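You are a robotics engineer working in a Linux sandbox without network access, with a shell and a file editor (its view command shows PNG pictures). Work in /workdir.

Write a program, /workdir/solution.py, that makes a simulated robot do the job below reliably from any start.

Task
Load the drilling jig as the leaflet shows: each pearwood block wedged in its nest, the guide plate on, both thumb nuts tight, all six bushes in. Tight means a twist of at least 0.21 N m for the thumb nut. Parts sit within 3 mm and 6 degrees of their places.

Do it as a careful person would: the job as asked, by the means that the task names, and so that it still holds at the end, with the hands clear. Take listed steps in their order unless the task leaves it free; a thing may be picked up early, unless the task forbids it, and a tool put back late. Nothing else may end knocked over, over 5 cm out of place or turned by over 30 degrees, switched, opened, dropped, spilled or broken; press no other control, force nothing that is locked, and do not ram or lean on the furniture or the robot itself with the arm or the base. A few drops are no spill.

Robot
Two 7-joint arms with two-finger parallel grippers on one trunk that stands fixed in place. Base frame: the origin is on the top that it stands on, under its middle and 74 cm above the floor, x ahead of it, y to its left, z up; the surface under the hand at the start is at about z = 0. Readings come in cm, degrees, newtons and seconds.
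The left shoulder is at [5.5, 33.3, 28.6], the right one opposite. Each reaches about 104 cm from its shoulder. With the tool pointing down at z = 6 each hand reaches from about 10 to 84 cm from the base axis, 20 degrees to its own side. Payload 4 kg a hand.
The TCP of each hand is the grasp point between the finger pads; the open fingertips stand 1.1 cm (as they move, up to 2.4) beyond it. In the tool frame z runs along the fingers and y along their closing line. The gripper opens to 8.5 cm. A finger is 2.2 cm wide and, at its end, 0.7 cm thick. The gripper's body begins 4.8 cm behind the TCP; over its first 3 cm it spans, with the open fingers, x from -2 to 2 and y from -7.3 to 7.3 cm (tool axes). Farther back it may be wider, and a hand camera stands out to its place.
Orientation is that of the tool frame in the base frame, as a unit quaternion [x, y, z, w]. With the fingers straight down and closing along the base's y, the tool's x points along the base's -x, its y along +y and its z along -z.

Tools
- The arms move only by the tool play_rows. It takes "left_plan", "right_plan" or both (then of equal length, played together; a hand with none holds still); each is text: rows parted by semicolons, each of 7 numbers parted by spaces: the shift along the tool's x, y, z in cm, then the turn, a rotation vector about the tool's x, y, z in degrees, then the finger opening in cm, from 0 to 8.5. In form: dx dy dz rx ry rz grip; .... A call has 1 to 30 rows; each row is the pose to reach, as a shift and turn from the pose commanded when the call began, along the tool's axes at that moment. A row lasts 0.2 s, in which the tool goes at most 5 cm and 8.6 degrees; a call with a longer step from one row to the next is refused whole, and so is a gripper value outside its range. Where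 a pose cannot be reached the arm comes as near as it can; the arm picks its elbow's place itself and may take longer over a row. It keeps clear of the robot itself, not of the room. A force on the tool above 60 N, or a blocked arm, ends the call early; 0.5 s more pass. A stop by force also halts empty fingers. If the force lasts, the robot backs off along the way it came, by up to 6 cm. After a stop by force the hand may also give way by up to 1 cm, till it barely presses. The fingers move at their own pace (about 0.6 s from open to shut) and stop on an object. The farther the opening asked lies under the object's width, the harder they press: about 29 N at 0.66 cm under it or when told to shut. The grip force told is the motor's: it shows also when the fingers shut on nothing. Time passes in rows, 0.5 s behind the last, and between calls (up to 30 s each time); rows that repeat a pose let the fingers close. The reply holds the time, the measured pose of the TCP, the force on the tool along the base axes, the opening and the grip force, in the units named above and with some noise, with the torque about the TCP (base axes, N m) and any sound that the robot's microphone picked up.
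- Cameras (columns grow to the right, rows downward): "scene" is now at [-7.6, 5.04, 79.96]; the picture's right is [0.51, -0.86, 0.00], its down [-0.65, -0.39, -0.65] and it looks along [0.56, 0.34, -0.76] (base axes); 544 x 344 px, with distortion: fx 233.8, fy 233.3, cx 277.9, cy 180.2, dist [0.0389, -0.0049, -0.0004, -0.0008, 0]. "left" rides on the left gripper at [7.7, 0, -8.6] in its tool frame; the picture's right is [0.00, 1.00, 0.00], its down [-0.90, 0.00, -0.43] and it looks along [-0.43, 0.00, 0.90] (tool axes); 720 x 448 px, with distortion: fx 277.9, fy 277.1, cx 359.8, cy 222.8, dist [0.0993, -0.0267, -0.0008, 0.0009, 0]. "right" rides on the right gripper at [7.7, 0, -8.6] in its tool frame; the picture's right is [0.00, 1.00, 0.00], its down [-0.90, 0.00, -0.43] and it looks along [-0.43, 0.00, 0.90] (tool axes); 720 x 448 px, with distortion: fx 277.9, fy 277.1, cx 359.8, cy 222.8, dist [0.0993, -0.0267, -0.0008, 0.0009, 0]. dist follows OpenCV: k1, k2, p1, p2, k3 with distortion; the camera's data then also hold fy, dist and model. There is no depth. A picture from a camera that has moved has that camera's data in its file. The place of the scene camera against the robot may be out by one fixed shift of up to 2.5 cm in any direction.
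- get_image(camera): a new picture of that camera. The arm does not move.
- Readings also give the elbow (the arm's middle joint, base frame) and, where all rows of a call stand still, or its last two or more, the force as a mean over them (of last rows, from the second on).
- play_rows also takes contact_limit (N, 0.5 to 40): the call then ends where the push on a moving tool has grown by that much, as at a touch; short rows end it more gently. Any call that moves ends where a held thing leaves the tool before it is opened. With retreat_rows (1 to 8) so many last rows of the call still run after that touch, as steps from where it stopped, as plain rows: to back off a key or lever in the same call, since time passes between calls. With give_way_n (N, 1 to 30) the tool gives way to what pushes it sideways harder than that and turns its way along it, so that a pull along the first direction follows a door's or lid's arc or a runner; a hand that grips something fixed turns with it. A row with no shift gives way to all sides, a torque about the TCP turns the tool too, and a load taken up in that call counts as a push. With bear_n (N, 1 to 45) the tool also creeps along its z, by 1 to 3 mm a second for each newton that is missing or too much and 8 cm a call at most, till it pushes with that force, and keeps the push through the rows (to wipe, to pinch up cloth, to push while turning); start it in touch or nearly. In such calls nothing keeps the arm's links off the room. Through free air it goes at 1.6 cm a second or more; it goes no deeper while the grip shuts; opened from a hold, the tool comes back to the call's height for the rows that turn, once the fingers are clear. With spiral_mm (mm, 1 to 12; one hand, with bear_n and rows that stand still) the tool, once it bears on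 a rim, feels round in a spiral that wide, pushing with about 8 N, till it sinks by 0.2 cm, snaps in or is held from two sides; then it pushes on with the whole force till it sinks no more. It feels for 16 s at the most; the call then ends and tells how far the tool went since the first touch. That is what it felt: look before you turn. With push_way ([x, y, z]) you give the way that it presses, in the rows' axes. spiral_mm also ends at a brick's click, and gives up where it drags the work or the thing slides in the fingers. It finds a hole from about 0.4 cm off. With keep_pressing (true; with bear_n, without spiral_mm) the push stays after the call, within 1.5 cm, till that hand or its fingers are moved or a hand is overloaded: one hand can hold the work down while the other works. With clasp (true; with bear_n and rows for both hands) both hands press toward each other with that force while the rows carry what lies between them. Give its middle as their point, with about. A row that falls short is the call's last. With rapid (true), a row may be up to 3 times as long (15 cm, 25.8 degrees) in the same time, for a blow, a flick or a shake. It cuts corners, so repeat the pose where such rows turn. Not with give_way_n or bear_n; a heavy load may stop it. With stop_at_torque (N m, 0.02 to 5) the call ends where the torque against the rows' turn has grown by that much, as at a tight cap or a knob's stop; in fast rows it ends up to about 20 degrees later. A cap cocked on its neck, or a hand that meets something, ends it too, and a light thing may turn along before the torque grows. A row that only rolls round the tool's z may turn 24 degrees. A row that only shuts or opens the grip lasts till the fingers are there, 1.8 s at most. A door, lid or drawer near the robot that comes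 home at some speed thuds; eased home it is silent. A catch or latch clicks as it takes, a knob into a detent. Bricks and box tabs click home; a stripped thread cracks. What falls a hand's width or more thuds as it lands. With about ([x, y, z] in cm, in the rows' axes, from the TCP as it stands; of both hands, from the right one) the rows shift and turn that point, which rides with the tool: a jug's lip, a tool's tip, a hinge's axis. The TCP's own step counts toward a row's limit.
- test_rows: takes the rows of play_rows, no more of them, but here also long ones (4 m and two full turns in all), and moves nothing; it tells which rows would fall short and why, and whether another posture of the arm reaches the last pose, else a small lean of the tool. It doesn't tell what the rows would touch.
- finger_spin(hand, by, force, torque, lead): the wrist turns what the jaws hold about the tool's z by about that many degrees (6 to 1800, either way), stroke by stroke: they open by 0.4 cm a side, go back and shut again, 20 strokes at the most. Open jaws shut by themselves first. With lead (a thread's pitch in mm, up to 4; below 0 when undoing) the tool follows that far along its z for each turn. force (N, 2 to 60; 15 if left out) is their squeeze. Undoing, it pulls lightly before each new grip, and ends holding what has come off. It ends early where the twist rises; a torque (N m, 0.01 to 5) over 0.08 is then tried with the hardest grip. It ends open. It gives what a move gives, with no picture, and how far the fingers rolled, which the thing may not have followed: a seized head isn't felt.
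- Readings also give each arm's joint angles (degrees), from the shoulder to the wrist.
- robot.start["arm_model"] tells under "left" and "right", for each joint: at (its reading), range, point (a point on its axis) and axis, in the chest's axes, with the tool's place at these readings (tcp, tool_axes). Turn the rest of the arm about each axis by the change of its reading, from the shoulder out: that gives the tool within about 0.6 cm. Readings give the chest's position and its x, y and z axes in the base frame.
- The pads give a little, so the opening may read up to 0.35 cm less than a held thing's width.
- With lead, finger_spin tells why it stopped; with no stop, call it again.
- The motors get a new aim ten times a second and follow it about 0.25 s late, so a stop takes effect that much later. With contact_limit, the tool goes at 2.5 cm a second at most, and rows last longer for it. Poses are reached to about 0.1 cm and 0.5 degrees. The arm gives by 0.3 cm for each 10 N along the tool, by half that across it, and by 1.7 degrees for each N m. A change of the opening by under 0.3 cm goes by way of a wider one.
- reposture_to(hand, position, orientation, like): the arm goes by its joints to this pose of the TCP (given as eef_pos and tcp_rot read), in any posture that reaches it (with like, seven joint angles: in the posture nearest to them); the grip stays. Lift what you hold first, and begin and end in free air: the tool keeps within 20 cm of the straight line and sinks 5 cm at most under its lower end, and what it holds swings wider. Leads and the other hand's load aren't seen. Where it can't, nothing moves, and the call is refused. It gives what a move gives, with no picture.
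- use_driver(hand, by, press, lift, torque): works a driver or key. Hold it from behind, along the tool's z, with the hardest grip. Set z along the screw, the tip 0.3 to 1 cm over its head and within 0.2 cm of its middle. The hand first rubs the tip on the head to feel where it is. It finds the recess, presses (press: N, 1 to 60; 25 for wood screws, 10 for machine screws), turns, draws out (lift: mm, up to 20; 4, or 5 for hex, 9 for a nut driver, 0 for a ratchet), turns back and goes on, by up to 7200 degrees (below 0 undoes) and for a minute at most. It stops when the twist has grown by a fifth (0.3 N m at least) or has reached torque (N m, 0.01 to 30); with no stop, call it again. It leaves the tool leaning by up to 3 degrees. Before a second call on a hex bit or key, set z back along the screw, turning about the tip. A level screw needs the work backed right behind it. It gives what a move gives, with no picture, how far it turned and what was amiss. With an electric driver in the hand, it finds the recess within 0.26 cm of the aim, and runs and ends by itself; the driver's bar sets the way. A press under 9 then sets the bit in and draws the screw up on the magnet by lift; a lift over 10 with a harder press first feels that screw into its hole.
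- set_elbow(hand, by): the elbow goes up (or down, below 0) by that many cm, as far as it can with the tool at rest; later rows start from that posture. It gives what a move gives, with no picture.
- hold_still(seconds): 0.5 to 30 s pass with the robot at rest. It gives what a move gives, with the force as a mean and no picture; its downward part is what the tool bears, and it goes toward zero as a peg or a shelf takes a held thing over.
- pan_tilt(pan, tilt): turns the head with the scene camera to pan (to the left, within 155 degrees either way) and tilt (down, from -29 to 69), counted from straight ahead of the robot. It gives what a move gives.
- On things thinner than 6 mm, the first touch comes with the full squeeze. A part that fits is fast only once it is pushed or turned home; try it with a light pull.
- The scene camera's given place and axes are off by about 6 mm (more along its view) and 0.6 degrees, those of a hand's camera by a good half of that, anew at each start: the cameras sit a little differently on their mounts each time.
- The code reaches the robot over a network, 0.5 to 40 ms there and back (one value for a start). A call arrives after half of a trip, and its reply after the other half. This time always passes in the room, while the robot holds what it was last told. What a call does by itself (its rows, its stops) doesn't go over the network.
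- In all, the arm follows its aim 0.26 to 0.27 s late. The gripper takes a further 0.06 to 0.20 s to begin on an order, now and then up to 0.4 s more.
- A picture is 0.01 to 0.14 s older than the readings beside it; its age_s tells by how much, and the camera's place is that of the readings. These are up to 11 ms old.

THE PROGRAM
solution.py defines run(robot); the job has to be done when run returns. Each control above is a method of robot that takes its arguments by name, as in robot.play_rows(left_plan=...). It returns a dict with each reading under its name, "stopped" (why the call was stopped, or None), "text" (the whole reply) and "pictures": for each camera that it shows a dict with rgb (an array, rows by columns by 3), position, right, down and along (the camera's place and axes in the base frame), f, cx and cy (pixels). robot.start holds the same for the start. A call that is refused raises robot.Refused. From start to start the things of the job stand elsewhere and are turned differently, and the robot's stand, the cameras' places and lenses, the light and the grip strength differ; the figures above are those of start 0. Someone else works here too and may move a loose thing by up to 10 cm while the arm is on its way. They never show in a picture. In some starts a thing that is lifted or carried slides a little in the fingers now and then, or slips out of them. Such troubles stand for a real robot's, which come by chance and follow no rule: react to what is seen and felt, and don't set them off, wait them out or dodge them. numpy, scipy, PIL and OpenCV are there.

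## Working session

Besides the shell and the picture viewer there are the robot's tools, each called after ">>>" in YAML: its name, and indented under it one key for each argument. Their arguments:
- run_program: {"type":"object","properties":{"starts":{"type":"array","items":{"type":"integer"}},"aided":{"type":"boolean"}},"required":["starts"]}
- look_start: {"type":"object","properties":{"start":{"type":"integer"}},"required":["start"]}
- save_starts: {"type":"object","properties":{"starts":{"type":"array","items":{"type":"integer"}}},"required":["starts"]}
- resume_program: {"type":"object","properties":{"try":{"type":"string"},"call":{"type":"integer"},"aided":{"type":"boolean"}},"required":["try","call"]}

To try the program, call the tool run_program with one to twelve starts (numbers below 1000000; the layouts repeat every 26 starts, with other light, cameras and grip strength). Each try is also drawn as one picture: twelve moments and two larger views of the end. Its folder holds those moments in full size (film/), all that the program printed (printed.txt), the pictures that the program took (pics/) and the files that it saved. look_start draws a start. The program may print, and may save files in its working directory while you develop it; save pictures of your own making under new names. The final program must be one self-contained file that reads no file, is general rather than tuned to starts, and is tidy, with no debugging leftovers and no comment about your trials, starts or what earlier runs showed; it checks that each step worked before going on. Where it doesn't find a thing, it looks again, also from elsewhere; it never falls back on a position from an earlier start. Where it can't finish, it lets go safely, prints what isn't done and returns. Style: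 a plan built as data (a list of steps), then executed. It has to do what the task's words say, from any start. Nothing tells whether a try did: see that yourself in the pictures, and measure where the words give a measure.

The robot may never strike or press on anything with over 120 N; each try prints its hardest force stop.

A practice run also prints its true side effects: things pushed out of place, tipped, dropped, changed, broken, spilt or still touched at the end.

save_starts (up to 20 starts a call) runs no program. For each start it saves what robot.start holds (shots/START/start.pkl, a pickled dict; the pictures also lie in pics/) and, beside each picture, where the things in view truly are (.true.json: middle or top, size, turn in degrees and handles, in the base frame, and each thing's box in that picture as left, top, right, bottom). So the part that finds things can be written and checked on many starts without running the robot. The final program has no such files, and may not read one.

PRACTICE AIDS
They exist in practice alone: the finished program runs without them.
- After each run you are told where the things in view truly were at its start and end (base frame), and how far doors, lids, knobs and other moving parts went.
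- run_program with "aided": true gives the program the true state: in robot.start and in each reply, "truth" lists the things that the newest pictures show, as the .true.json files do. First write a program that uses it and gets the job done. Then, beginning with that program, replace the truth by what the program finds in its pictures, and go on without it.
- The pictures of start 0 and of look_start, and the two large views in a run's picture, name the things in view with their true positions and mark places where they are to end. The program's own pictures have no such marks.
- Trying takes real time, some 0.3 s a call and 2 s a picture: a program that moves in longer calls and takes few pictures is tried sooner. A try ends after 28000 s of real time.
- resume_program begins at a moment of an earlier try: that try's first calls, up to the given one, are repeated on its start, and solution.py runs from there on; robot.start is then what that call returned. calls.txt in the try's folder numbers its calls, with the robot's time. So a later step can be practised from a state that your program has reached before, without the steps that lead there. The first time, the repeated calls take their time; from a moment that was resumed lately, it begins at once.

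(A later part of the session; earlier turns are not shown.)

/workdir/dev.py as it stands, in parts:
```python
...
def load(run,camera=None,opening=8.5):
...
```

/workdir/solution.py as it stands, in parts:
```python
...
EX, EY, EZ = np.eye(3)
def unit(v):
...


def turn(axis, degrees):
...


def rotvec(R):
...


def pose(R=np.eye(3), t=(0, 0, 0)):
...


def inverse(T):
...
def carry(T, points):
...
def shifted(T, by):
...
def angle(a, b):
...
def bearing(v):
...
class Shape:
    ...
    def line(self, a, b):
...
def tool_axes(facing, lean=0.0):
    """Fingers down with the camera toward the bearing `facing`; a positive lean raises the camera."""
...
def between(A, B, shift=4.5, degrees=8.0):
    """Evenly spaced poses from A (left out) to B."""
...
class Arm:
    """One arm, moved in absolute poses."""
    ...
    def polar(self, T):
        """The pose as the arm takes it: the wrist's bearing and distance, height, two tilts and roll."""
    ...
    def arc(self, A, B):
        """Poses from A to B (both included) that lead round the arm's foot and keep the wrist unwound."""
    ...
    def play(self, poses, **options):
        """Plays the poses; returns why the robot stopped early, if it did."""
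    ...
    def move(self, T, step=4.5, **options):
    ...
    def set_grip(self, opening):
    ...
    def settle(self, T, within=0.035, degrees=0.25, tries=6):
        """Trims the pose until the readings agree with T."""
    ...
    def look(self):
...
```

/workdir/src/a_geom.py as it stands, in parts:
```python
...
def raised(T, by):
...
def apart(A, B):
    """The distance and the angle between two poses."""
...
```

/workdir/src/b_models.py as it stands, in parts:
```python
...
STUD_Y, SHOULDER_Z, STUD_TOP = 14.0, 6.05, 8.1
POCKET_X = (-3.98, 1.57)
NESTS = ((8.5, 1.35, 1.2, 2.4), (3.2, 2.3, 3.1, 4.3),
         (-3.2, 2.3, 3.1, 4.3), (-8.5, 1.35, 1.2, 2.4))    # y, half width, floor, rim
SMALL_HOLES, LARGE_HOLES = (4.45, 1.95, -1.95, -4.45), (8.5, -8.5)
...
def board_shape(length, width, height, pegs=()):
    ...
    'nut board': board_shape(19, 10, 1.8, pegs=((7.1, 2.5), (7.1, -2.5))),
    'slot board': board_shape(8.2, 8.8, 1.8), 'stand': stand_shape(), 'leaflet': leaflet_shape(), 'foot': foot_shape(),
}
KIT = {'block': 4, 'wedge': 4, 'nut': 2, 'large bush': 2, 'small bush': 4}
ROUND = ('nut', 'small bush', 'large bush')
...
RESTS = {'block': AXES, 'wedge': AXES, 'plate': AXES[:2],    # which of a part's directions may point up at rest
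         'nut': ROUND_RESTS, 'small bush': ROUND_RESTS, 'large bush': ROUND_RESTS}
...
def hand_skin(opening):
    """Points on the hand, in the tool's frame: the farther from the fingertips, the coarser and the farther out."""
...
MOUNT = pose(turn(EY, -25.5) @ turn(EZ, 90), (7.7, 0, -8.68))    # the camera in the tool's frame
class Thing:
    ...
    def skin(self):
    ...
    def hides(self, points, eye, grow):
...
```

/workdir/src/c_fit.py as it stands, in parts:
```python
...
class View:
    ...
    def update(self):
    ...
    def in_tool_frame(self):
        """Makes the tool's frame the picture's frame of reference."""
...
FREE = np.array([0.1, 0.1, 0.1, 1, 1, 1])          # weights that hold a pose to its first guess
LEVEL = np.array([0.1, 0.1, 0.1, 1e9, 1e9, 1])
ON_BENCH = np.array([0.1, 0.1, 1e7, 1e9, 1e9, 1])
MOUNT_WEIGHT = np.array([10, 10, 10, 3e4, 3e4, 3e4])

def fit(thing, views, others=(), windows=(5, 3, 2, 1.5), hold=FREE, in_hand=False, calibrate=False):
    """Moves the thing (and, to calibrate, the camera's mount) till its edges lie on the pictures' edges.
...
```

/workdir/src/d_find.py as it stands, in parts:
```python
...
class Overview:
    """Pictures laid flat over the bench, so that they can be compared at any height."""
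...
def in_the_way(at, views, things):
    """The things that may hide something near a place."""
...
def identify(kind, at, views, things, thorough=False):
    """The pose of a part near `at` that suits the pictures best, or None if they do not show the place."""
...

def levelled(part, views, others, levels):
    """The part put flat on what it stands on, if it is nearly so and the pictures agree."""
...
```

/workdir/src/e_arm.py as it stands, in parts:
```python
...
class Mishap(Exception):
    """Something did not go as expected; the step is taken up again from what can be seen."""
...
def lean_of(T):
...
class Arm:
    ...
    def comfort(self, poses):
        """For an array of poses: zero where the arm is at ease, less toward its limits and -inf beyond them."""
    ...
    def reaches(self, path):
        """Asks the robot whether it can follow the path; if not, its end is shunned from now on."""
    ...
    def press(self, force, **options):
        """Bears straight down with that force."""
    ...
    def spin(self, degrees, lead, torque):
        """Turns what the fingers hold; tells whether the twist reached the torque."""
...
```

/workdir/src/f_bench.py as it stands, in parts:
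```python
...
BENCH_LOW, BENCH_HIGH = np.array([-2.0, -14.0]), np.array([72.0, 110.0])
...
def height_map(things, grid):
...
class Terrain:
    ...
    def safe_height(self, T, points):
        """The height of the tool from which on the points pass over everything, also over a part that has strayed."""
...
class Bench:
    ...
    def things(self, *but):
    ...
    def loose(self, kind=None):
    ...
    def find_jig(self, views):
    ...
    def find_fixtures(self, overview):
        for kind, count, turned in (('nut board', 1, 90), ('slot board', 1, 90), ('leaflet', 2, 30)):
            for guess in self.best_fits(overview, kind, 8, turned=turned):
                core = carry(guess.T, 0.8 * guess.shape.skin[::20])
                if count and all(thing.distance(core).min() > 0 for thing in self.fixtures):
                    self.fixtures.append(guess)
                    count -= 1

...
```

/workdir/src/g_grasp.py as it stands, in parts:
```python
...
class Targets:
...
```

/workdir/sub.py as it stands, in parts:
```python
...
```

View /workdir/v/b.png

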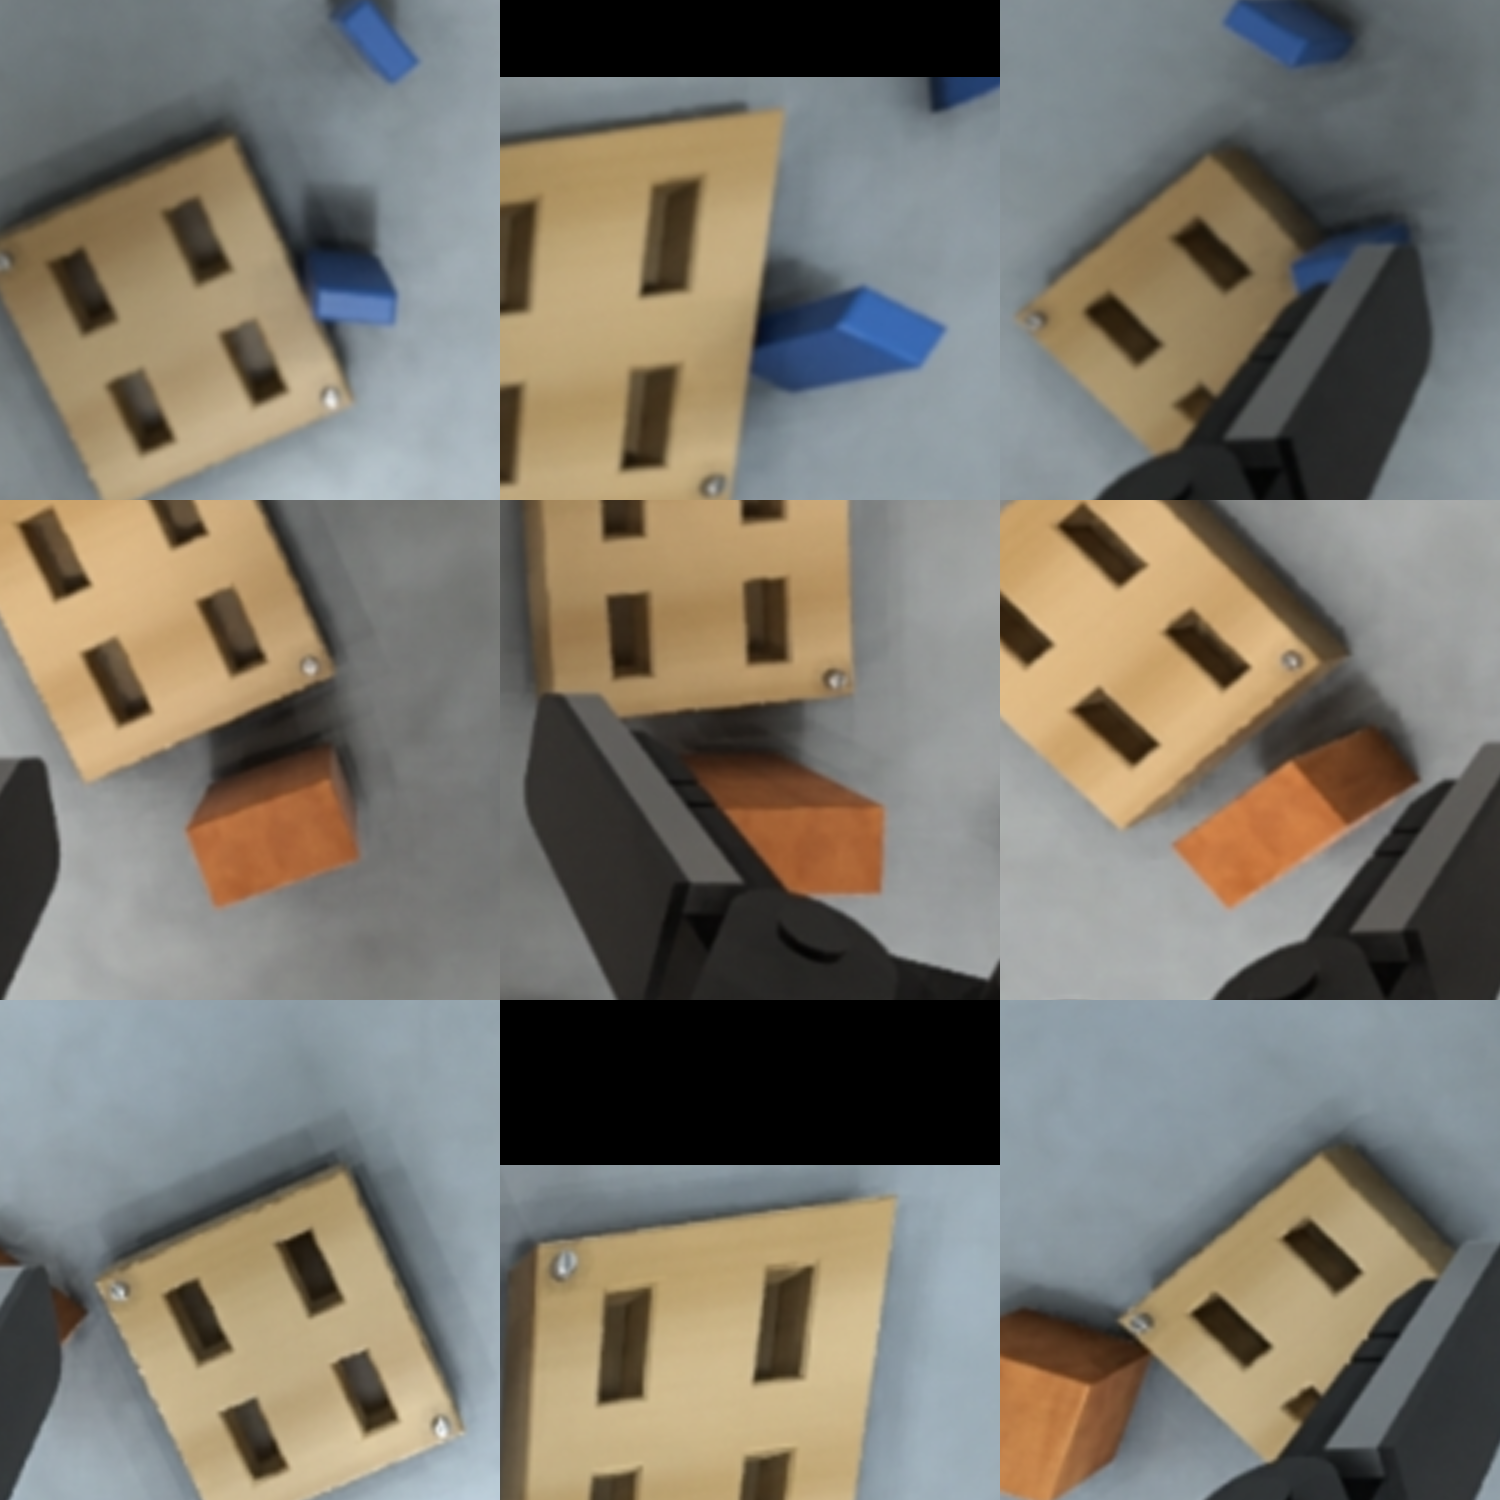

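```bash
cd /workdir; python3 - <<'E'
from sub import sub
sub('b_models.py',"board_shape(8.2, 8.8, 1.8)","board_shape(8.8, 8.2, 1.8)")
sub('f_bench.py','''                core = carry(guess.T, 0.8 * guess.shape.skin[::20])
                if count and all(thing.distance(core).min() > 0 for thing in self.fixtures):
''','''                if count and not np.any(height_map([guess], overview.grid) * height_map(self.fixtures, overview.grid)):
''')
sub('f_bench.py',"(('nut board', 1, 90), ('slot board', 1, 90), ('leaflet', 2, 30))","(('leaflet', 2, 30), ('nut board', 1, 90), ('slot board', 1, 90))")
E
cat > src/h_hand.py <<'E'
# ---------------------------------------------------------------- looking, gripping and carrying

# Poses from which the hand's camera covers the bench: the TCP's bearing and distance from the arm's foot,
# its height, the hand's lean and its roll.
SURVEY = (
    (84, 62, 19, 18, 0), (66, 62, 17, 18, 0), (50, 60, 19, 18, 0), (40, 44, 18, 15, 0), (62, 42, 17, 12, 0),
    (85, 42, 17, 12, 0), (95, 22, 17, -10, 0), (65, 24, 17, 0, 0), (38, 26, 17, 5, 0), (12, 26, 17, 5, 0),
    (-16, 26, 17, 5, 0), (-45, 22, 17, -8, 0), (-55, 18, 17, -20, -80), (-10, 18, 17, -20, -80), (35, 18, 17, -20, -80),
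    (70, 18, 17, -20, 80), (20, 18, 17, -20, 80), (-35, 18, 17, -20, 80), (-35, 38, 17, 15, 0), (-18, 46, 19, 22, 0),
    (0, 40, 18, 15, 0), (20, 42, 18, 15, 0),
)
SEEN = 0.25     # the score from which on a part counts as seen
HOVER = 1.5     # how far above its way in a part is held for a last look


class Hand:
    """The arm at work on the bench."""

    def __init__(self, robot):
        self.arm = Arm(robot, 'left')
        self.bench = Bench(self.arm.foot)
        self.load = self.grip = None

    def body(self, opening):
        """The points of the hand and of what it holds."""
        skins = [hand_skin(round(opening, 1)), hand_skin(round(self.arm.opening, 1))]
        return np.vstack(skins + ([carry(self.grip.held, self.load.shape.skin)] if self.load else []))

    def route(self, A, B, terrain, body):
        """A way from above A to above B that passes over everything."""
        path = self.arm.arc(A, B)
        z = max(terrain.safe_height(T, body) for T in path)
        return [raised(T, max(z - T[2, 3], 0)) for T in path]

    def go(self, path, **options):
        stop = self.arm.play(path, **options)
        self.check_hold()
        distance, turned = apart(self.arm.T, path[-1])
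        if stop or distance > 0.7 or turned > 3:
            self.arm.shunned.append(path[-1])
            raise Mishap(stop or 'the arm fell short')

    def travel(self, T, opening=None):
        """Goes straight up, across and straight down to T."""
        arm = self.arm
        path = self.route(arm.T, T, self.bench.terrain(self.load), self.body(opening or arm.opening))
        if path[0][2, 3] > arm.T[2, 3] + 0.3:
            self.go(between(arm.T, path[0], 2.5))
        arm.grip = opening or arm.grip
        self.go(path[1:])
        if path[-1][2, 3] > T[2, 3] + 0.05:
            self.go(between(arm.T, T, 0.5), contact_limit=8)

    def rise(self):
        terrain = self.bench.terrain(self.load)
        lift = terrain.safe_height(self.arm.T, self.body(self.arm.opening)) - self.arm.T[2, 3]
        if lift > 0:
            self.arm.move(raised(self.arm.T, lift), 1.5)

    # -- looking

    def survey_views(self):
        arm, views = self.arm, []
        for outward, reach, z, lean, roll in SURVEY:
            T = pose(tool_axes(outward, lean, roll), arm.foot + reach * turn(EZ, outward)[:, 0] + z * EZ)
            self.travel(raised(T, max(self.bench.terrain().safe_height(T, hand_skin(8.5)) - z, 0)), 8.5)
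            views.append(arm.look())
        return views

    def viewpoints(self, at, distance, terrain, others, twist):
        """Poses round a place from which the camera sees it, each with its merit and the camera's direction."""
        outward, found = bearing(at - self.arm.foot), []
        probes = at + np.array([(0.8, 0, 0.3), (-0.8, 0, 0.3), (0, 0.8, 0.3), (0, -0.8, 0.3), (0, 0, 0.8)])
        near = [thing for thing in others if thing.distance(at[None])[0] < 12]
        for roll in np.arange(-130, 131, 20) + twist:
            turns = [tool_axes(outward, lean, roll) for lean in (0, 8, -8, 16, -16, -24, -32, -40)]
            poses = np.array([pose(R, at - distance * R[:, 2]) for R in turns])
            for T in poses[np.isfinite(self.arm.comfort(poses))][:1]:
                lift = max(terrain.safe_height(T, hand_skin(8.5)) - T[2, 3], 0)
                eye = carry(raised(T, lift), MOUNT[:3, 3])
                hidden = np.mean(sum(thing.hides(probes, eye, 0) for thing in near) > 0)
                merit = self.arm.comfort(raised(T, lift)[None])[0] - 0.06 * lift - hidden
                found.append((merit, unit(eye - at), raised(T, lift)))
        return [entry for entry in found if np.isfinite(entry[0])]

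    def look_at(self, at, count=2, distance=6.5, but=None, twist=0):
        """Pictures of a place from as many sides."""
        def worth(group):
            spread = min((angle(a[1], b[1]) for a, b in itertools.combinations(group, 2)), default=0)
            return np.mean([entry[0] for entry in group]) + min(spread, 50) / 60
        terrain, views = self.bench.terrain(), []
        options = self.viewpoints(at, distance, terrain, self.bench.things(but), twist)
        group = max(itertools.combinations(options, min(count, len(options))), key=worth) if options else ()
        poses = [entry[2] for entry in group]
        if poses and self.arm.polar(self.arm.T)[5] > 0:
            poses.reverse()
        for T in poses:
            if self.arm.reaches(self.route(self.arm.T, T, terrain, self.body(8.5))):
                self.travel(T, 8.5)
                views.append(self.arm.look())
        if not views:
            raise Mishap('a place cannot be looked at')
        return views

    def inspect(self, part):
        """Takes a close look at a loose part and corrects its pose; returns the pictures, or none if it is not there."""
        others, twist = self.bench.things(part), (0, 7, -7)[part.tries % 3]
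        if part.kind == 'plate':
            views = [view for y in (-8, 8) for view in self.look_at(carry(part.T, y * EY), 2, 8, part, twist)]
            seen = Thing('plate', part.T)
            fit(seen, views, others, (8, 5, 3, 2, 1.5, 1.5))
        else:
            views = self.look_at(part.at, 2, but=part, twist=twist)
            seen = identify(part.kind, part.at, views, others, thorough=True)
            if seen is None or seen.score < 1.6 * SEEN or np.linalg.norm(seen.at - part.at) > 0.8:
                at = seen.at if seen and seen.score > 0.6 * SEEN else part.at
                views += self.look_at(at, 3, but=part, twist=twist + 10)
                seen = identify(part.kind, at, views, others, thorough=True)
        if seen is None or seen.score < SEEN:
            return []
        part.T, part.score = seen.T, seen.score
        return views

    def search(self, kind, near):
        """Looks for a part that is missing: round the place where it was last, and then all over the bench."""
        bench = self.bench
        for whole in ([True] if near is None else [False, True]):
            if whole:
                views, low, high = self.survey_views(), BENCH_LOW, BENCH_HIGH
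            else:
                span = 28 if kind == 'plate' else 15
                views, low, high = self.look_at(near * (1, 1, 0), 5, 15), near - span, near + span
            overview = Overview(views, low, high, [kind] if kind in KIT else [])
            if kind == 'plate':
                guesses = bench.find_plate(overview)
            else:
                guesses = bench.find_parts(kind, overview.spots(np.arange(1.2, 8.5, 0.8), 40)[kind], views, 4)
            for guess in guesses:
                if self.inspect(guess) and all(part.distance(guess.at[None])[0] > 0 for part in bench.parts):
                    bench.parts.append(guess)
                    return guess
                bench.refuted.append(guess.at)
        raise Mishap(f'a {kind} is nowhere to be seen')

    def replace(self, part):
        """Drops a part that is not where it was thought to be from what is known, and looks for it."""
        self.bench.parts.remove(part)
        found = self.search(part.kind, part.at)
        found.tries = part.tries + 1
        return found

    # -- gripping

    def check_hold(self):
        if self.load:
            self.load.T = self.arm.T @ self.grip.held
            if not -0.4 < self.arm.opening - self.grip.width < 0.3:
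                raise Mishap(f'the {self.load.kind} is not between the fingers as it should be')

    def plan_grip(self, part, targets, least_room, terrain):
        """The best grip that the arm can really reach, on the way from the part to one of the targets."""
        for _ in range(6):
            grip = choose_grip(self.arm, terrain, part, targets, least_room)
            if grip is None:
                break
            body = hand_skin(round(grip.opening, 1))
            pick, put = part.T @ inverse(grip.held), grip.target @ inverse(grip.held)
            there = self.route(self.arm.T, pick, terrain, body) + [pick]
            if self.arm.reaches(there) and self.arm.reaches(there + self.route(pick, put, terrain, body) + [put]):
                return grip
        return None

    def pick_up(self, part, grip, views):
        arm, others = self.arm, in_the_way(part.at, views, self.bench.things(part))
        pick = part.T @ inverse(grip.held)
        clear = part.skin()[:, 2].max() - carry(pick, hand_skin(round(grip.opening, 1)))[:, 2].min()
        self.travel(raised(pick, clear + 2), grip.opening)
        view, seen = arm.look(), Thing(part.kind, part.T)
        fit(seen, views + [view], others, (2, 1.5))
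        alone = Thing(part.kind, seen.T)
        if fit(alone, [view], others, (2,), FIXED) < 0.6 * SEEN and alone.seen > 25:
            raise Mishap(f'the {part.kind} has moved')
        part.T = shifted(part.T, (seen.at - part.at) * (1, 1, 0))
        pick = part.T @ inverse(grip.held)
        arm.settle(raised(pick, clear + 0.4), 0.06, 0.4)
        self.go(between(arm.T, pick, 0.3), contact_limit=4)
        arm.settle(pick)
        grip.held = shifted(grip.held, (inverse(arm.T) @ part.T - grip.held)[:3, 3] * (1, 0, 1))
        arm.set_grip(0)
        self.load, self.grip = part, grip
        self.check_hold()
        self.go(between(arm.T, raised(arm.T, 2.5), 0.5), contact_limit=10)

    def look_at_load(self):
        """Finds how the part lies between the fingers."""
        self.grip.held = held_pose(self.load.kind, self.grip.held, self.arm.look().in_tool_frame())
        self.check_hold()

    def hold_over(self, target, height):
        """Brings the part to that height over the target; returns the hand's pose at the target itself."""
        self.travel(raised(target @ inverse(self.grip.held), height + HOVER))
        self.look_at_load()
        return target @ inverse(self.grip.held)

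    def let_go(self, by=RELEASE):
        self.load.T = self.arm.T @ self.grip.held
        self.load = None
        self.arm.set_grip(self.arm.opening + by)
        self.arm.move(raised(self.arm.T, 2), 0.5)
        self.rise()

    def set_down(self, target):
        hand = self.hold_over(target, 0)
        self.arm.settle(raised(hand, 0.6), 0.15, 0.5)
        self.arm.move(raised(hand, -0.15), 0.15, contact_limit=2.5)
        self.check_hold()
        if self.arm.T[2, 3] > hand[2, 3] + 1:
            self.bench.refuted.append(target[:3, 3])
            raise Mishap('something is in the way on the bench')
        self.let_go(1.0)

    def put_aside(self):
        """Sets what the hand holds on a free place, the right way up if that can be done."""
        part, terrain = self.load, self.bench.terrain(self.load)
        self.rise()
        self.look_at_load()
        spots = self.bench.free_spots(part)
        for ups in ([EZ], RESTS[part.kind]):
            _, target = best_target(self.arm, terrain, self.grip.held, self.grip.width, resting_targets(part, spots, ups))
            if target is not None:
                return self.set_down(target)
        depth = part.shape.depth(part.T[:3, :3])
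        return self.set_down(pose(part.T[:3, :3], spots[0] + depth * EZ))


E
cat > src/i_job.py <<'E'
# ---------------------------------------------------------------- the job

ATTEMPTS = 10
NUT_LEAD, NUT_TORQUE = 1.25, 0.3
BLOCK_PLAY = 0.45    # a block goes in this far short of its nest's far wall


@dataclass
class Place:
    """Where a part belongs, in the jig's frame, and how it gets there."""
    name: str
    kind: str
    at: tuple
    turns: list          # the ways it may be turned there
    way_in: float        # how far above its place it first meets the jig
    lean: float          # how far the hand may lean as it puts the part in
    fit_in: callable

    def poses(self, jig):
        return np.array([jig.T @ pose(R, self.at) for R in self.turns])

    def targets(self, jig):
        return Targets(self.poses(jig), np.zeros(len(self.turns)), self.lean, 0.25, 0.1 if self.kind == 'nut' else np.inf)

    def ups(self):
        return list(np.unique(np.round([R[2] for R in self.turns]) + 0.0, axis=0))

    def holds(self, part, jig):
        poses = self.poses(jig)
        turned = angle(part.T[:3, 2], EZ) if self.kind in ROUND else min(apart(part.T, T)[1] for T in poses)
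        return np.linalg.norm(part.at - poses[0][:3, 3]) < 0.27 and turned < 6


class Job(Hand):
    def __init__(self, robot):
        super().__init__(robot)
        self.robot = robot

    def park_other_hand(self):
        other = Arm(self.robot, 'right')
        other.move(pose(other.T[:3, :3], other.foot + (26, 0, 35)))

    def survey(self):
        bench, views = self.bench, self.survey_views()
        self.arm.camera.bench = np.median(np.vstack([view.rgb[20:240:8, 20:700:8].reshape(-1, 3) for view in views]), 0)
        bench.find_jig(views)
        bench.take_stock(views)
        close = [view for y in (9, 0, -9) for view in self.look_at(carry(bench.jig.T, (-1, y, 4)), 3, but=bench.jig)]
        fit(bench.jig, close + views[::3], bench.parts, (4, 3, 2, 1.5, 1.5, 1.5), ON_BENCH, calibrate=True)
        for view in views:
            view.update()
        bench.fixtures, bench.parts = [bench.foot, bench.jig], []
        bench.take_stock(views + close[1::3])

    def attempt(self, name, action):
        """Repeats an action until it tells that it is done, and puts things in order after each mishap."""
        for _ in range(ATTEMPTS):
            try:
                self.empty_hand()
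                if action():
                    return
            except Mishap as mishap:
                print(f'{name}: {mishap}')
        raise Mishap(f'{name} would not go')

    def empty_hand(self):
        if self.load and -0.4 < self.arm.opening - self.grip.width < 0.3:
            self.put_aside()
        elif self.load and self.arm.opening < 0.3:
            part, self.load = self.load, None
            self.rise()
            self.replace(part)
        elif self.load:
            self.let_go(1.0)
        self.rise()

    def examine(self, part):
        """The part as it really lies, and close pictures of it."""
        part.tries += 1
        views = self.inspect(part)
        if not views:
            part = self.replace(part)
            views = self.inspect(part)
        if not views:
            raise Mishap(f'the {part.kind} cannot be made out')
        return part, views

    def options(self, part, ups, place):
        """Where a part may go, from the best to the worst: its place, the bench with the right side up,
        the bench half way there, and the bench as it lies."""
        now, spots = part.T[2, :3], self.bench.free_spots(part)
        rests = RESTS[part.kind][:2] + RESTS[part.kind][2::3] if part.kind in ROUND else RESTS[part.kind]
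        way = [min(angle(rest, up) for up in ups) for rest in [now] + rests]
        groups = [ups, [rest for rest, left in zip(rests, way[1:]) if 0 < left < way[0] - 30],
                  [rest for rest in rests if angle(rest, now) < 50]]
        options = [resting_targets(part, spots, group) for group in groups if group]
        return ([place.targets(self.bench.jig)] if place else []) + options

    def first_grip(self, part, options, least_room, terrain):
        for targets in options:
            grip = self.plan_grip(part, targets, least_room, terrain)
            if grip:
                return grip
        return None

    def take(self, part, views, ups, place=None):
        """Picks the part up, or else clears a neighbour out of its way; tells whether it is now held for its place."""
        bench, options = self.bench, self.options(part, ups, place)
        terrain = bench.terrain(part)
        for least_room in (0.2, 0.1, 0):
            grip = self.first_grip(part, options, least_room, terrain)
            if grip:
                self.pick_up(part, grip, views)
                if place and place.holds(Thing(part.kind, grip.target), bench.jig):
                    return True
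                self.set_down(grip.target)
                return False
            for other in self.neighbours(part):
                aside = resting_targets(other, bench.free_spots(other), RESTS[other.kind][:1] + [other.T[2, :3]])
                if (any(choose_grip(self.arm, bench.terrain(part, other), part, targets, least_room) for targets in options)
                        and choose_grip(self.arm, bench.terrain(other), other, aside, least_room)):
                    self.take(*self.examine(other), [EZ] if other.kind != 'block' else [other.T[2, :3]])
                    return False
        raise Mishap(f'there is no room for the fingers round the {part.kind}')

    def neighbours(self, part):
        others = [other for other in self.bench.loose() if other is not part and other.kind != 'plate']
        gaps = [part.distance(other.skin()).min() for other in others]
        return [others[k] for k in np.argsort(gaps)[:3] if gaps[k] < 8]

    def clear_jig(self, places):
        """Moves the parts aside that lie in the way of the work, or that it would shut in."""
        bench = self.bench
        loaded = [Thing(place.kind, place.poses(bench.jig)[0]) for place in places]

        def clear_one():
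            for part in bench.loose():
                if part.kind != 'plate' and bench.jig.distance(part.skin()).min() < 4:
                    ups = [part.T[2, :3]] if part.kind == 'block' else [EZ]
                    terrain = bench.terrain(part, *bench.loose('plate'), also=loaded)
                    if not any(choose_grip(self.arm, terrain, part, targets, 0.3) for targets in self.options(part, ups, None)):
                        self.take(*self.examine(part), ups)
                        return False
            return True
        try:
            self.attempt('clearing the jig', clear_one)
        except Mishap as mishap:
            print(mishap)

    def install(self, place):
        def once():
            parts = self.bench.loose(place.kind) or [self.search(place.kind, None)]
            part = min(parts, key=lambda part: min(angle(part.T[2, :3], up) for up in place.ups())
                       - 20 * (part.tries % 4 > 0) + 200 * (part.tries // 4))
            part, views = self.examine(part)
            if not self.take(part, views, place.ups(), place):
                return False
            place.fit_in(self, self.bring_to(place), place)
            part.place, part.T = place, self.grip.target
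            return self.sits(part)
        self.attempt(place.name, once)

    def bring_to(self, place):
        """Holds the part just above its way in; returns the hand's pose for the part in its place."""
        hand = self.hold_over(self.grip.target, place.way_in)
        room = self.bench.terrain(self.load).room(hand, self.grip.width, 0)
        if lean_of(hand) > place.lean + 2 or room < 0:
            raise Mishap(f'the {place.kind} has slid in the fingers')
        return hand

    def lower(self, hand, place, force, fine=0.25):
        """Lowers the part into its place, feels for the way where it catches, and presses it home."""
        arm = self.arm
        arm.settle(raised(hand, place.way_in + 0.4), degrees=fine)
        arm.move(raised(hand, -0.2), 0.25, contact_limit=3)
        self.check_hold()
        if arm.T[2, 3] > hand[2, 3] + 0.25:
            arm.press(6, spiral_mm=3)
        if arm.T[2, 3] < hand[2, 3] + place.way_in - 0.3:
            arm.press(force)
        self.check_hold()
        if arm.T[2, 3] > hand[2, 3] + 0.3:
            raise Mishap(f'it stands {arm.T[2, 3] - hand[2, 3]:.1f} cm too high')
        arm.move(raised(arm.T, 0.03 * force - 0.06), 0.3)

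    def seat_block(self, hand, place):
        far = self.bench.jig.T[:3, 0]
        self.lower(shifted(hand, -BLOCK_PLAY * far), place, 5)
        self.arm.move(shifted(self.arm.T, (BLOCK_PLAY + 0.3) * far), 0.1, contact_limit=5)
        self.let_go()

    def drive_wedge(self, hand, place):
        self.lower(hand, place, 22)
        self.let_go()

    def lay_plate(self, hand, place):
        self.lower(hand, place, 10, fine=0.12)
        self.let_go()

    def push_bush(self, hand, place):
        self.lower(hand, place, 12)
        self.let_go()

    def tighten_nut(self, hand, place):
        arm = self.arm
        arm.settle(raised(hand, place.way_in + 0.4))
        arm.move(raised(hand, 0.3), 0.25, contact_limit=3)
        arm.press(6, spiral_mm=3)
        self.check_hold()
        part, self.load = self.load, None
        for _ in range(8):
            tight = arm.spin(720, NUT_LEAD, NUT_TORQUE)
            part.T = self.grip.target
            arm.settle(pose(arm.T[:3, :3], hand[:3, 3]), 0.05, 1)
            if tight:
                break
        tight = tight and arm.spin(60, NUT_LEAD, NUT_TORQUE)
        self.rise()
        if not tight:
            raise Mishap('the nut does not come tight')

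    def sits(self, part):
        """Looks whether a part is in its place; if it is not, it counts as loose again."""
        place, others, jig = part.place, self.bench.things(part), self.bench.jig
        aims = [carry(part.T, y * EY) for y in (-9, 9)] if part.kind == 'plate' else [part.at + 0.5 * EZ]
        views = []
        for twist in (0, 10):
            views += [view for at in aims for view in self.look_at(at, 2, but=part, twist=twist)]
            seen = Thing(part.kind, part.T)
            fit(seen, views, others, (3, 2, 1.5, 1.5))
            if seen.score > SEEN and place.holds(seen, jig):
                return True
        print(f'{place.name} is not in its place')
        part.place = None
        return False

    def finish(self):
        self.empty_hand()
        self.arm.move(raised(self.arm.T, max(25 - self.arm.T[2, 3], 0)))


def build_plan():
    """The leaflet's steps in their order, each as its name, an action and the action's arguments."""
    cube = Rotation.create_group('O').as_matrix()
    spins = [turn(EZ, yaw) for yaw in range(0, 360, 15)]
    plate_top = SHOULDER_Z + 1
    blocks, wedges = [], []
    for n, (y, half_width, floor, rim) in enumerate(NESTS, 1):
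        on_edge = half_width < 2
        turns = [R for R in cube if abs(R[1 if on_edge else 2, 2]) > 0.5]
        at = (POCKET_X[1] - 2.25, y, floor + (2.25 if on_edge else 1.3))
        blocks.append(Place(f'block {n}', 'block', at, turns, rim - floor, 26, Job.seat_block))
        at = (POCKET_X[0] + 0.525, y, floor + 2)
        wedges.append(Place(f'wedge {n}', 'wedge', at, spins[::12], 5.7 - floor, 42, Job.drive_wedge))
    plate = Place('guide plate', 'plate', (0, 0, plate_top - 0.5), [R for R in cube if abs(R[0, 0] * R[1, 1]) > 0.5],
                  STUD_TOP - SHOULDER_Z, 26, Job.lay_plate)
    nuts = [Place(f'thumb nut {n}', 'nut', (0, y, plate_top + 0.75), spins, STUD_TOP - plate_top, 3, Job.tighten_nut)
            for n, y in enumerate((STUD_Y, -STUD_Y), 1)]
    bushes = [Place(f'{kind} {n}', kind, (0, y, plate_top + 0.1), spins, 1.0, 12, Job.push_bush)
              for kind, holes in (('small bush', SMALL_HOLES), ('large bush', LARGE_HOLES)) for n, y in enumerate(holes, 1)]
    places = blocks + wedges + [plate] + nuts + bushes
    return ([('parking the right hand', Job.park_other_hand), ('survey', Job.survey),
             ('clearing the jig', Job.clear_jig, blocks + wedges + [plate] + nuts)]
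            + [(place.name, Job.install, place) for place in places])


def run(robot):
    job, plan = Job(robot), build_plan()
    for n, (name, action, *arguments) in enumerate(plan):
        try:
            action(job, *arguments)
        except Mishap as mishap:
            print(f'Stopped: {mishap}. Not done: ' + ', '.join(step[0] for step in plan[n:]))
            break
    else:
        print('The jig is loaded.')
    job.finish()
E
python3 - <<'E'
from sub import sub
sub('c_fit.py','''LEVEL = np.array([0.1, 0.1, 0.1, 1e9, 1e9, 1])
''','''FIXED = np.full(6, 1e9)
''')
sub('d_find.py','''def levelled(''','''def held_pose(kind, held, view):
    """How a part lies between the fingers; it may have slid along the pads or turned about the closing line."""
    part = Thing(kind, held)
    fit(part, [view], (), (4, 3, 2, 1.5), HELD, in_hand=True)
    return held


def levelled(''')
sub('c_fit.py','''MOUNT_WEIGHT =''','''HELD = np.array([30, 300, 300, 3e3, 300, 3e3])
MOUNT_WEIGHT =''')
E
cat > patch.py <<'E'


# ======== development logging ========
import pickle, time, traceback
KIND={'pearwood block':'block','locking wedge':'wedge','small drill bush':'small bush','large drill bush':'large bush','thumb nut':'nut','guide plate':'plate'}
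class Rec:
    def __init__(s,robot): s.r=robot;s.start=robot.start;s.Refused=robot.Refused;s.log=[];s.n=0;s.truth=[];s.clock=0;s.pics=0
    def __getattr__(s,name):
        def call(**kw):
            rep=getattr(s.r,name)(**kw);s.n+=1
            s.clock=rep.get('clock',s.clock)
            if rep.get('truth') is not None and name=='get_image': s.truth=rep['truth']
            if name=='get_image': s.pics+=1
            s.log.append((name,kw,{k:({c:{a:b for a,b in p.items() if a!='rgb'} for c,p in v.items()} if k=='pictures' else v) for k,v in rep.items()}))
            return rep
        return call
REC=None;LOG=[];T0=time.time()
def log(*a): LOG.append('c%d p%d t%.0f r%.0f '%(REC.n,REC.pics,REC.clock,time.time()-T0)+' '.join(str(x) for x in a))
def r2(v,n=2): return np.round(v,n).tolist()
def vs(kind,T):
    l=[t for t in REC.truth if KIND.get(t['name'])==kind]
    if not l: return ''
    t=min(l,key=lambda t:np.linalg.norm(T[:3,3]-t['centre']))
    return 'err %s tilt %.0f/%d'%(r2(T[:3,3]-t['centre']),angle(T[:3,2],EZ),t['tilt'])
def wrap_(cls,name,after,before=None):
    f=getattr(cls,name) if isinstance(cls,type) else cls[name]
    def g(*a,**k):
        if before: before(*a,**k)
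        try: out=f(*a,**k)
        except Mishap as m:
            log('  !',name,str(m)[:150]);raise
        if after: after(out,*a,**k)
        return out
    if isinstance(cls,type): setattr(cls,name,g)
    else: cls[name]=g
G=globals()
wrap_(Job,'survey',lambda o,s:[log('mount',r2(s.arm.camera.error[:3]),r2(np.degrees(s.arm.camera.error[3:])),'jig',r2(s.bench.jig.at),r2(bearing(s.bench.jig.T[:2,0])))]+[log(' ',t.kind,r2(t.at,1),'t%.0f'%angle(t.T[:3,2],EZ),r2(t.score)) for t in s.bench.things()[1:]])
wrap_(Job,'install',None,lambda s,p:log('==',p.name))
wrap_(Hand,'inspect',lambda o,s,p:log('inspect',p.kind,len(o),r2(p.at),r2(p.score),vs(p.kind,p.T)))
wrap_(Hand,'search',lambda o,s,k,n:log('found',r2(o.at)),lambda s,k,n:log('search',k,n))
wrap_(Hand,'pick_up',lambda o,s,p,g,v:log('picked',s.arm.opening),lambda s,p,g,v:log('grip',p.kind,'lean %.0f>%.0f'%(lean_of(p.T@inverse(g.held)),lean_of(g.target@inverse(g.held))),'w',r2(g.width),r2(g.opening),'held',r2(g.held[:3,3]),'to',r2(g.target[:3,3],1)))
_lal=Hand.look_at_load
def lal(s):
    h=s.grip.held;_lal(s)
    log('load',r2((s.grip.held-h)[:3,3]),r2(rotvec(s.grip.held[:3,:3]@h[:3,:3].T),1),vs(s.load.kind,s.load.T))
    HELDS.append((REC.pics,s.load.kind,h,s.arm.opening,s.arm.camera.error.copy(),s.arm.camera.bench))
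Hand.look_at_load=lal;HELDS=[]
wrap_(Arm,'press',lambda o,s,f,**k:log('  press',f,k,r2(s.T[:3,3]),s.reply['left_contact_force'],(s.reply['stopped'] or '')[27:90]),lambda s,f,**k:log('  touch',r2(s.T[:3,3])))
wrap_(Arm,'spin',lambda o,s,*a:log('  spin',o,r2(s.T[:3,3]),s.reply.get('fingers rolled'),[l for l in s.reply['text'].split('\n') if 'stop' in l or 'sound' in l or 'hear' in l]))
wrap_(Arm,'reaches',lambda o,s,p:o or log('  unreachable',r2(p[-1][:3,3],1),r2(s.polar(p[-1]),0),REC.log[-1][2]['text'][:200]))
wrap_(Job,'lower',None,lambda s,h,p,*a,**k:log('lower to',r2(h[:3,3])))
wrap_(Place,'holds',lambda o,s,p,j:p.seen and log('sits',o,r2(p.score),p.seen,r2(p.at-s.poses(j)[0][:3,3]),vs(p.kind,p.T)))
wrap_(Hand,'put_aside',None,lambda s:log('put aside'))
wrap_(Hand,'go',None)
wrap_(Job,'attempt',None)
_run=run
def run(robot):
    global REC
    REC=Rec(robot)
    try: _run(REC)
    except Exception: print(traceback.format_exc()[-900:])
    finally:
        open('log.txt','w').write('\n'.join(LOG)+'\n');pickle.dump((REC.log,HELDS,{k:v for k,v in robot.start.items() if k!='pictures'}),open('rec.pkl','wb'))
        print('calls',REC.n,'pics',REC.pics,'clock %.0f real %.0f'%(REC.clock,time.time()-T0))
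E
cat > mk.sh <<'E'
cd /workdir; cat src/[a-z]_*.py ${1-patch.py} > solution.py; python3 -c "import solution"
E
sh mk.sh
cat > t9.py <<'E'
from dev import *
class FA(Arm):
    def __init__(s): s.foot=np.array([6,33,0.]);s.shoulder=s.foot+28.6*EZ;s.shunned=[]
J=Job.__new__(Job);J.arm=FA()
places=[s[2] for s in build_plan() if s[1] is Job.install]
for s in sys.argv[1:]:
    F,P,C=pickle.load(open(f'v/bench{s}.pkl','rb'));B=J.bench=Bench(J.arm.foot)
    B.fixtures=[Thing(*f) for f in F];B.parts=[Thing(*p) for p in P];B.clutter=C.astype('f4');B.jig=B.fixtures[1];print('==',s)
    for pl in places:
        part=min(B.loose(pl.kind),key=lambda p:min(angle(p.T[2,:3],u) for u in pl.ups()));t0=time.time()
        T=B.terrain(part);g=None
        for lr in (.2,.1,0):
            for i,t in enumerate(J.options(part,pl.ups(),pl)):
                g=choose_grip(J.arm,T,part,t,lr)
                if g:break
            if g:break
        if g:
            a,b=part.T@inverse(g.held),g.target@inverse(g.held)
            if i or lr<.2 or lean_of(a)>1 or s=='0' or time.time()-t0>3: print(pl.name,part.at.round(1),'t%.0f'%angle(part.T[:3,2],EZ),'opt',i,lr,'lean %.0f>%.0f'%(lean_of(a),lean_of(b)),'w %.1f %.1f'%(g.width,g.opening),g.held[:3,3].round(2),'face %.0f'%bearing(b[:2,0]),'room',T.room(b,g.width+.5,.25),g.target[:3,3].round(1),'%.1fs'%(time.time()-t0))
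        else: print(pl.name,part.at.round(1),'NONE %.1fs'%(time.time()-t0))
        part.place=pl;part.T=pl.poses(B.jig)[0]
E
python3 t8.py 0 1 2 8 11 12 13 15 19 24 | cut -c1-250; python3 t9.py 0 1 2 8
```

```text
0 17s [('jig', 0.72, 4108, [33.9, 56.0], 0), ('leafl', 0.4, 455, [50.7, 59.5], -1), ('leafl', 0.36, 161, [50.8, -9.0], 0), ('nut b', 0.69, 861, [29.6, 31.0], 0), ('slot ', 0.51, 261, [26.7, 95.2], 0), ('stand', 0.0, 0, [22.2, 56.0], 0), ('plate', 0.6
1 13s [('jig', 0.66, 4261, [33.9, 46.1], 0), ('leafl', 0.38, 435, [52.8, 47.5], 0), ('nut b', 0.59, 656, [29.7, 21.1], 0), ('slot ', 0.53, 373, [26.6, 83.9], 0), ('stand', 0.0, 0, [22.2, 46.1], 0), ('plate', 0.61, 2058, [22.2, 46.1], 0)] 17
2 13s [('jig', 0.58, 4130, [33.7, 45.9], 0), ('leafl', 0.3, 508, [45.2, 52.6], -4), ('nut b', 0.55, 621, [29.4, 21.0], 0), ('slot ', 0.54, 341, [26.4, 85.1], 0), ('stand', 0.0, 0, [22.0, 45.9], 0), ('plate', 0.54, 1929, [22.0, 45.9], 0)] 17
8 13s [('jig', 0.71, 4204, [33.7, 46.1], 0), ('leafl', 0.4, 471, [51.6, 51.4], -2), ('nut b', 0.63, 646, [29.4, 21.1], 0), ('slot ', 0.57, 369, [26.4, 85.2], 0), ('stand', 0.0, 0, [22.0, 46.0], 0), ('plate', 0.6, 1984, [22.0, 46.0], 0)] 17
11 14s [('jig', 0.69, 3896, [33.8, 55.8], 0), ('leafl', 0.39, 463, [50.8, 49.0], 1), ('leafl', 0.32, 162, [50.6, -9.3], 0), ('nut b', 0.63, 824, [29.5, 30.8], 0), ('slot ', 0.54, 289, [26.6, 93.6], 0), ('stand', 0.0, 0, [22.1, 55.8], 0), ('plate', 0.
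12 13s [('jig', 0.67, 4250, [33.7, 46.0], 0), ('leafl', 0.37, 474, [51.2, 47.3], 3), ('nut b', 0.61, 648, [29.4, 21.1], 0), ('slot ', 0.55, 376, [26.5, 85.2], 0), ('stand', 0.0, 0, [22.1, 46.0], 0), ('plate', 0.6, 2022, [22.1, 46.0], 0)] 17
13 14s [('jig', 0.65, 4250, [33.7, 46.0], 0), ('leafl', 0.43, 485, [49.9, 47.0], 4), ('nut b', 0.59, 645, [29.4, 21.0], 0), ('slot ', 0.55, 372, [26.5, 85.2], 0), ('stand', 0.0, 0, [22.0, 46.0], 0), ('plate', 0.55, 2008, [22.0, 46.0], 0)] 17
15 15s [('jig', 0.53, 3977, [33.8, 51.1], 0), ('leafl', 0.37, 373, [52.6, 60.0], 1), ('leafl', 0.24, 134, [50.4, -14.1], 0), ('nut b', 0.35, 698, [29.6, 26.1], 0), ('slot ', 0.33, 327, [26.4, 90.2], 0), ('stand', 0.0, 0, [22.0, 51.1], 0), ('plate', 0
19 15s [('jig', 0.69, 4117, [33.8, 46.0], 0), ('leafl', 0.4, 441, [52.0, 44.0], -1), ('nut b', 0.67, 633, [29.5, 21.1], 0), ('slot ', 0.53, 353, [26.5, 85.2], 0), ('stand', 0.0, 0, [22.1, 46.0], 0), ('plate', 0.57, 1950, [22.1, 46.0], 0)] 17
24 14s [('jig', 0.73, 4221, [33.8, 45.9], 0), ('leafl', 0.47, 500, [49.0, 46.2], 10), ('nut b', 0.65, 639, [29.6, 20.9], 0), ('slot ', 0.51, 364, [26.6, 85.1], 0), ('stand', 0.0, 0, [22.2, 45.9], 0), ('plate', 0.6, 1976, [22.2, 45.9], 0)] 17
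== 0
block 1 [27.5 86.3  2.3] t90 opt 0 0.2 lean 0>0 w 4.5 5.7 [0.   0.   3.09] face 90 room 1.0 [33.2 64.5  3.4] 0.2s
block 2 [39.  98.8  1.3] t0 opt 0 0.2 lean 20>20 w 4.5 5.7 [-0.3   0.    2.54] face 90 room 2.0 [33.2 59.2  4.4] 0.5s
block 3 [42.3 68.5  1.3] t0 opt 0 0.2 lean 0>0 w 4.5 5.7 [0.   0.   2.32] face 90 room 2.0 [33.2 52.8  4.4] 0.1s
block 4 [20.4 76.3  2.3] t90 opt 0 0.2 lean 0>0 w 4.5 5.7 [ 0.   -0.    3.09] face 90 room 1.0 [33.2 47.5  3.4] 0.1s
wedge 1 [36.7 75.   2. ] t0 opt 0 0.2 lean 0>0 w 2.4 3.6 [0.6  0.   3.22] face 0 room 0.1 [30.4 64.5  3.2] 3.1s
wedge 2 [37.9 83.9  2. ] t0 opt 0 0.2 lean 0>0 w 1.0 2.2 [-0.   -0.    3.42] face 90 room 2.0 [30.4 59.2  5.1] 0.3s
wedge 3 [26.  66.1  1. ] t81 opt 1 0.2 lean 21>60 w 2.4 3.6 [0.6  0.   1.74] face 30 room -1.0 [13.5 74.   2. ] 1.9s
wedge 4 [26.  71.9  0.5] t90 opt 1 0.2 lean 30>60 w 2.4 3.6 [0.9  0.   2.19] face 30 room -1.0 [13.5 74.5  2. ] 2.3s
guide plate [22.2 56.   1.7] t0 opt 0 0.2 lean 0>0 w 3.8 5.0 [0.   0.   1.59] face 90 room 0.5 [33.9 56.   6.5] 0.1s
thumb nut 1 [26.3 29.1  2.6] t0 opt 1 0.2 lean 10>10 w 2.8 4.0 [0.   0.   1.97] face -0 room -1.0 [47.  25.   0.8] 0.4s
thumb nut 2 [26.1 34.2  2.6] t0 opt 1 0.2 lean 10>10 w 2.8 4.0 [0.   0.   1.97] face -0 room -1.0 [46.  33.   0.8] 0.3s
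small bush 1 [47.  50.3  1.1] t0 opt 0 0.2 lean 0>0 w 1.6 2.8 [-0.   -0.    2.69] face 45 room 2.0 [33.9 60.5  7.1] 8.8s
small bush 2 [36.5 24.9  1.1] t0 opt 0 0.2 lean 0>0 w 1.6 2.8 [ 0.6  -0.    2.69] face 60 room 0.5 [33.9 58.   7.1] 7.6s
small bush 3 [16.4 35.4  1.1] t0 opt 1 0.2 lean 30>30 w 1.6 2.8 [ 0.3  -0.    2.25] face 75 room 1.0 [46.  33.   1.1] 0.3s
small bush 4 [25.  51.3  1.1] t180 opt 2 0.2 lean 60>30 w 1.6 2.8 [-0.3   0.    1.96] face 75 room 2.0 [15.5 73.5  1.4] 11.5s
large bush 1 [41.8 49.4  1.1] t0 opt 0 0.2 lean 0>0 w 3.0 4.2 [-0.   -0.    2.46] face 45 room 0.5 [33.9 64.5  7.1] 2.5s
large bush 2 [46.5 54.9  1.1] t0 opt 0 0.2 lean 0>0 w 3.0 4.2 [0.   0.   2.46] face 45 room 0.5 [33.9 47.5  7.1] 2.3s
== 1
wedge 4 [26.  63.2  1.2] t90 opt 1 0.2 lean 30>60 w 1.0 2.2 [ 0.9  -0.    2.21] face -0 room -1.0 [26.5 69.5  2. ] 1.7s
guide plate [22.2 46.1  1.7] t0 opt 0 0.2 lean 20>20 w 3.8 5.0 [0.3  0.   1.56] face 90 room 0.3 [33.9 46.1  6.6] 0.1s
small bush 1 [41.5 33.8  1.1] t0 opt 0 0.2 lean 0>0 w 1.6 2.8 [0.   0.   2.69] face 30 room 2.0 [33.9 50.5  7.2] 7.8s
small bush 2 [14.5 22.1  1.1] t0 opt 1 0.2 lean 30>30 w 1.6 2.8 [0.3  0.   2.25] face -75 room 2.0 [46.  20.   1.1] 0.2s
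small bush 3 [27.9 40.5  1.9] t0 opt 0 0.2 lean 10>10 w 1.6 2.8 [ 0.9  -0.    2.68] face 15 room 0.5 [33.9 44.1  7.2] 1.8s
small bush 4 [24.7 28.7  0.8] t90 opt 2 0.2 lean 30>30 w 1.6 2.8 [0.9  0.   1.81] face -60 room -1.0 [46.5 23.5  0.8] 0.6s
large bush 1 [16.1 42.7  1.1] t0 opt 1 0.2 lean 20>20 w 3.0 4.2 [-0.6  0.   2.1] face 75 room 2.0 [26.5 69.5  1.1] 0.3s
large bush 2 [ 9.9 43.3  1.1] t0 opt 1 0.2 lean 30>30 w 3.0 4.2 [ 0.3  -0.    2.17] face 75 room 2.0 [21.  72.   1.1] 0.2s
== 2
block 2 [28.7 98.9  1.3] t0 opt 0 0.2 lean 10>10 w 4.5 5.7 [-0.3   0.    2.38] face 90 room 2.0 [33.  49.1  4.4] 0.2s
wedge 1 [32.8 78.2  2. ] t0 opt 0 0.2 lean 0>0 w 2.4 3.6 [0.   0.   3.22] face 0 room 0.0 [30.2 54.4  3.2] 4.2s
wedge 4 [17.4 67.7  2. ] t0 opt 0 0.2 lean 0>0 w 2.4 3.6 [ 0.   -0.    3.22] face 0 room 0.0 [30.2 37.4  3.2] 3.6s
guide plate [22.  45.9  1.7] t0 opt 0 0.2 lean 20>20 w 3.8 5.0 [0.3  0.   1.41] face 90 room 0.3 [33.7 45.9  6.6] 0.1s
small bush 1 [20.9 27.2  1.1] t0 opt 1 0.2 lean 30>30 w 1.6 2.8 [ 0.9 -0.   2.1] face -60 room 2.0 [46.  20.5  1.1] 1.7s
small bush 2 [13.1 57.5  1.1] t0 opt 0 0.2 lean 0>0 w 1.6 2.8 [0.   0.   2.69] face 75 room 0.5 [33.7 47.9  7.2] 5.6s
small bush 3 [41.5 27.8  1.1] t0 opt 0 0.2 lean 0>0 w 1.6 2.8 [-0.   -0.    2.69] face 15 room 0.5 [33.7 44.   7.1] 9.1s
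small bush 4 [11.4 44.3  1.2] t3 opt 1 0.2 lean 23>20 w 1.6 2.8 [-0.6   0.    2.18] face 60 room 2.0 [24.  70.5  1.1] 0.2s
large bush 1 [29.6 30.   1.9] t0 opt 0 0.2 lean 10>10 w 3.0 4.2 [0.9 0.  2.6] face 60 room 0.5 [33.7 54.4  7.2] 1.8s
== 8
block 2 [36.4 95.6  1.3] t0 opt 0 0.2 lean 10>10 w 4.5 5.7 [-0.3   0.    2.38] face 90 room 2.0 [33.  49.3  4.4] 0.2s
wedge 1 [44.7 57.9  2. ] t0 opt 0 0.2 lean 0>0 w 2.4 3.6 [0.6  0.   3.22] face 0 room 0.1 [30.2 54.6  3.2] 3.3s
guide plate [22.  46.   1.7] t0 opt 0 0.2 lean 20>20 w 3.8 5.0 [ 0.3  -0.    1.41] face 90 room 0.3 [33.7 46.1  6.5] 0.1s
small bush 1 [18.2 21.6  1.1] t0 opt 1 0.2 lean 20>20 w 1.6 2.8 [0.3  0.   2.18] face -30 room 2.0 [46.  20.   1.1] 0.4s
small bush 2 [22.9 27.1  1.1] t0 opt 1 0.2 lean 30>30 w 1.6 2.8 [0.9 0.  2.1] face -60 room 2.0 [46.  20.   1.1] 3.3s
small bush 3 [44.  50.3  1.1] t0 opt 0 0.2 lean 0>0 w 1.6 2.8 [0.   0.   2.69] face 15 room 0.5 [33.7 44.1  7.1] 7.7s
small bush 4 [31.8 32.5  2. ] NONE 117.6s
large bush 1 [44.3 28.6  1.1] t0 opt 0 0.2 lean 0>0 w 3.0 4.2 [0.   0.   2.46] face 45 room 0.5 [33.7 54.6  7.1] 3.4s
large bush 2 [43.2 35.2  1.1] t0 opt 0 0.2 lean 0>0 w 3.0 4.2 [0.   0.   2.46] face 45 room 0.5 [33.7 37.6  7.2] 3.3s
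```

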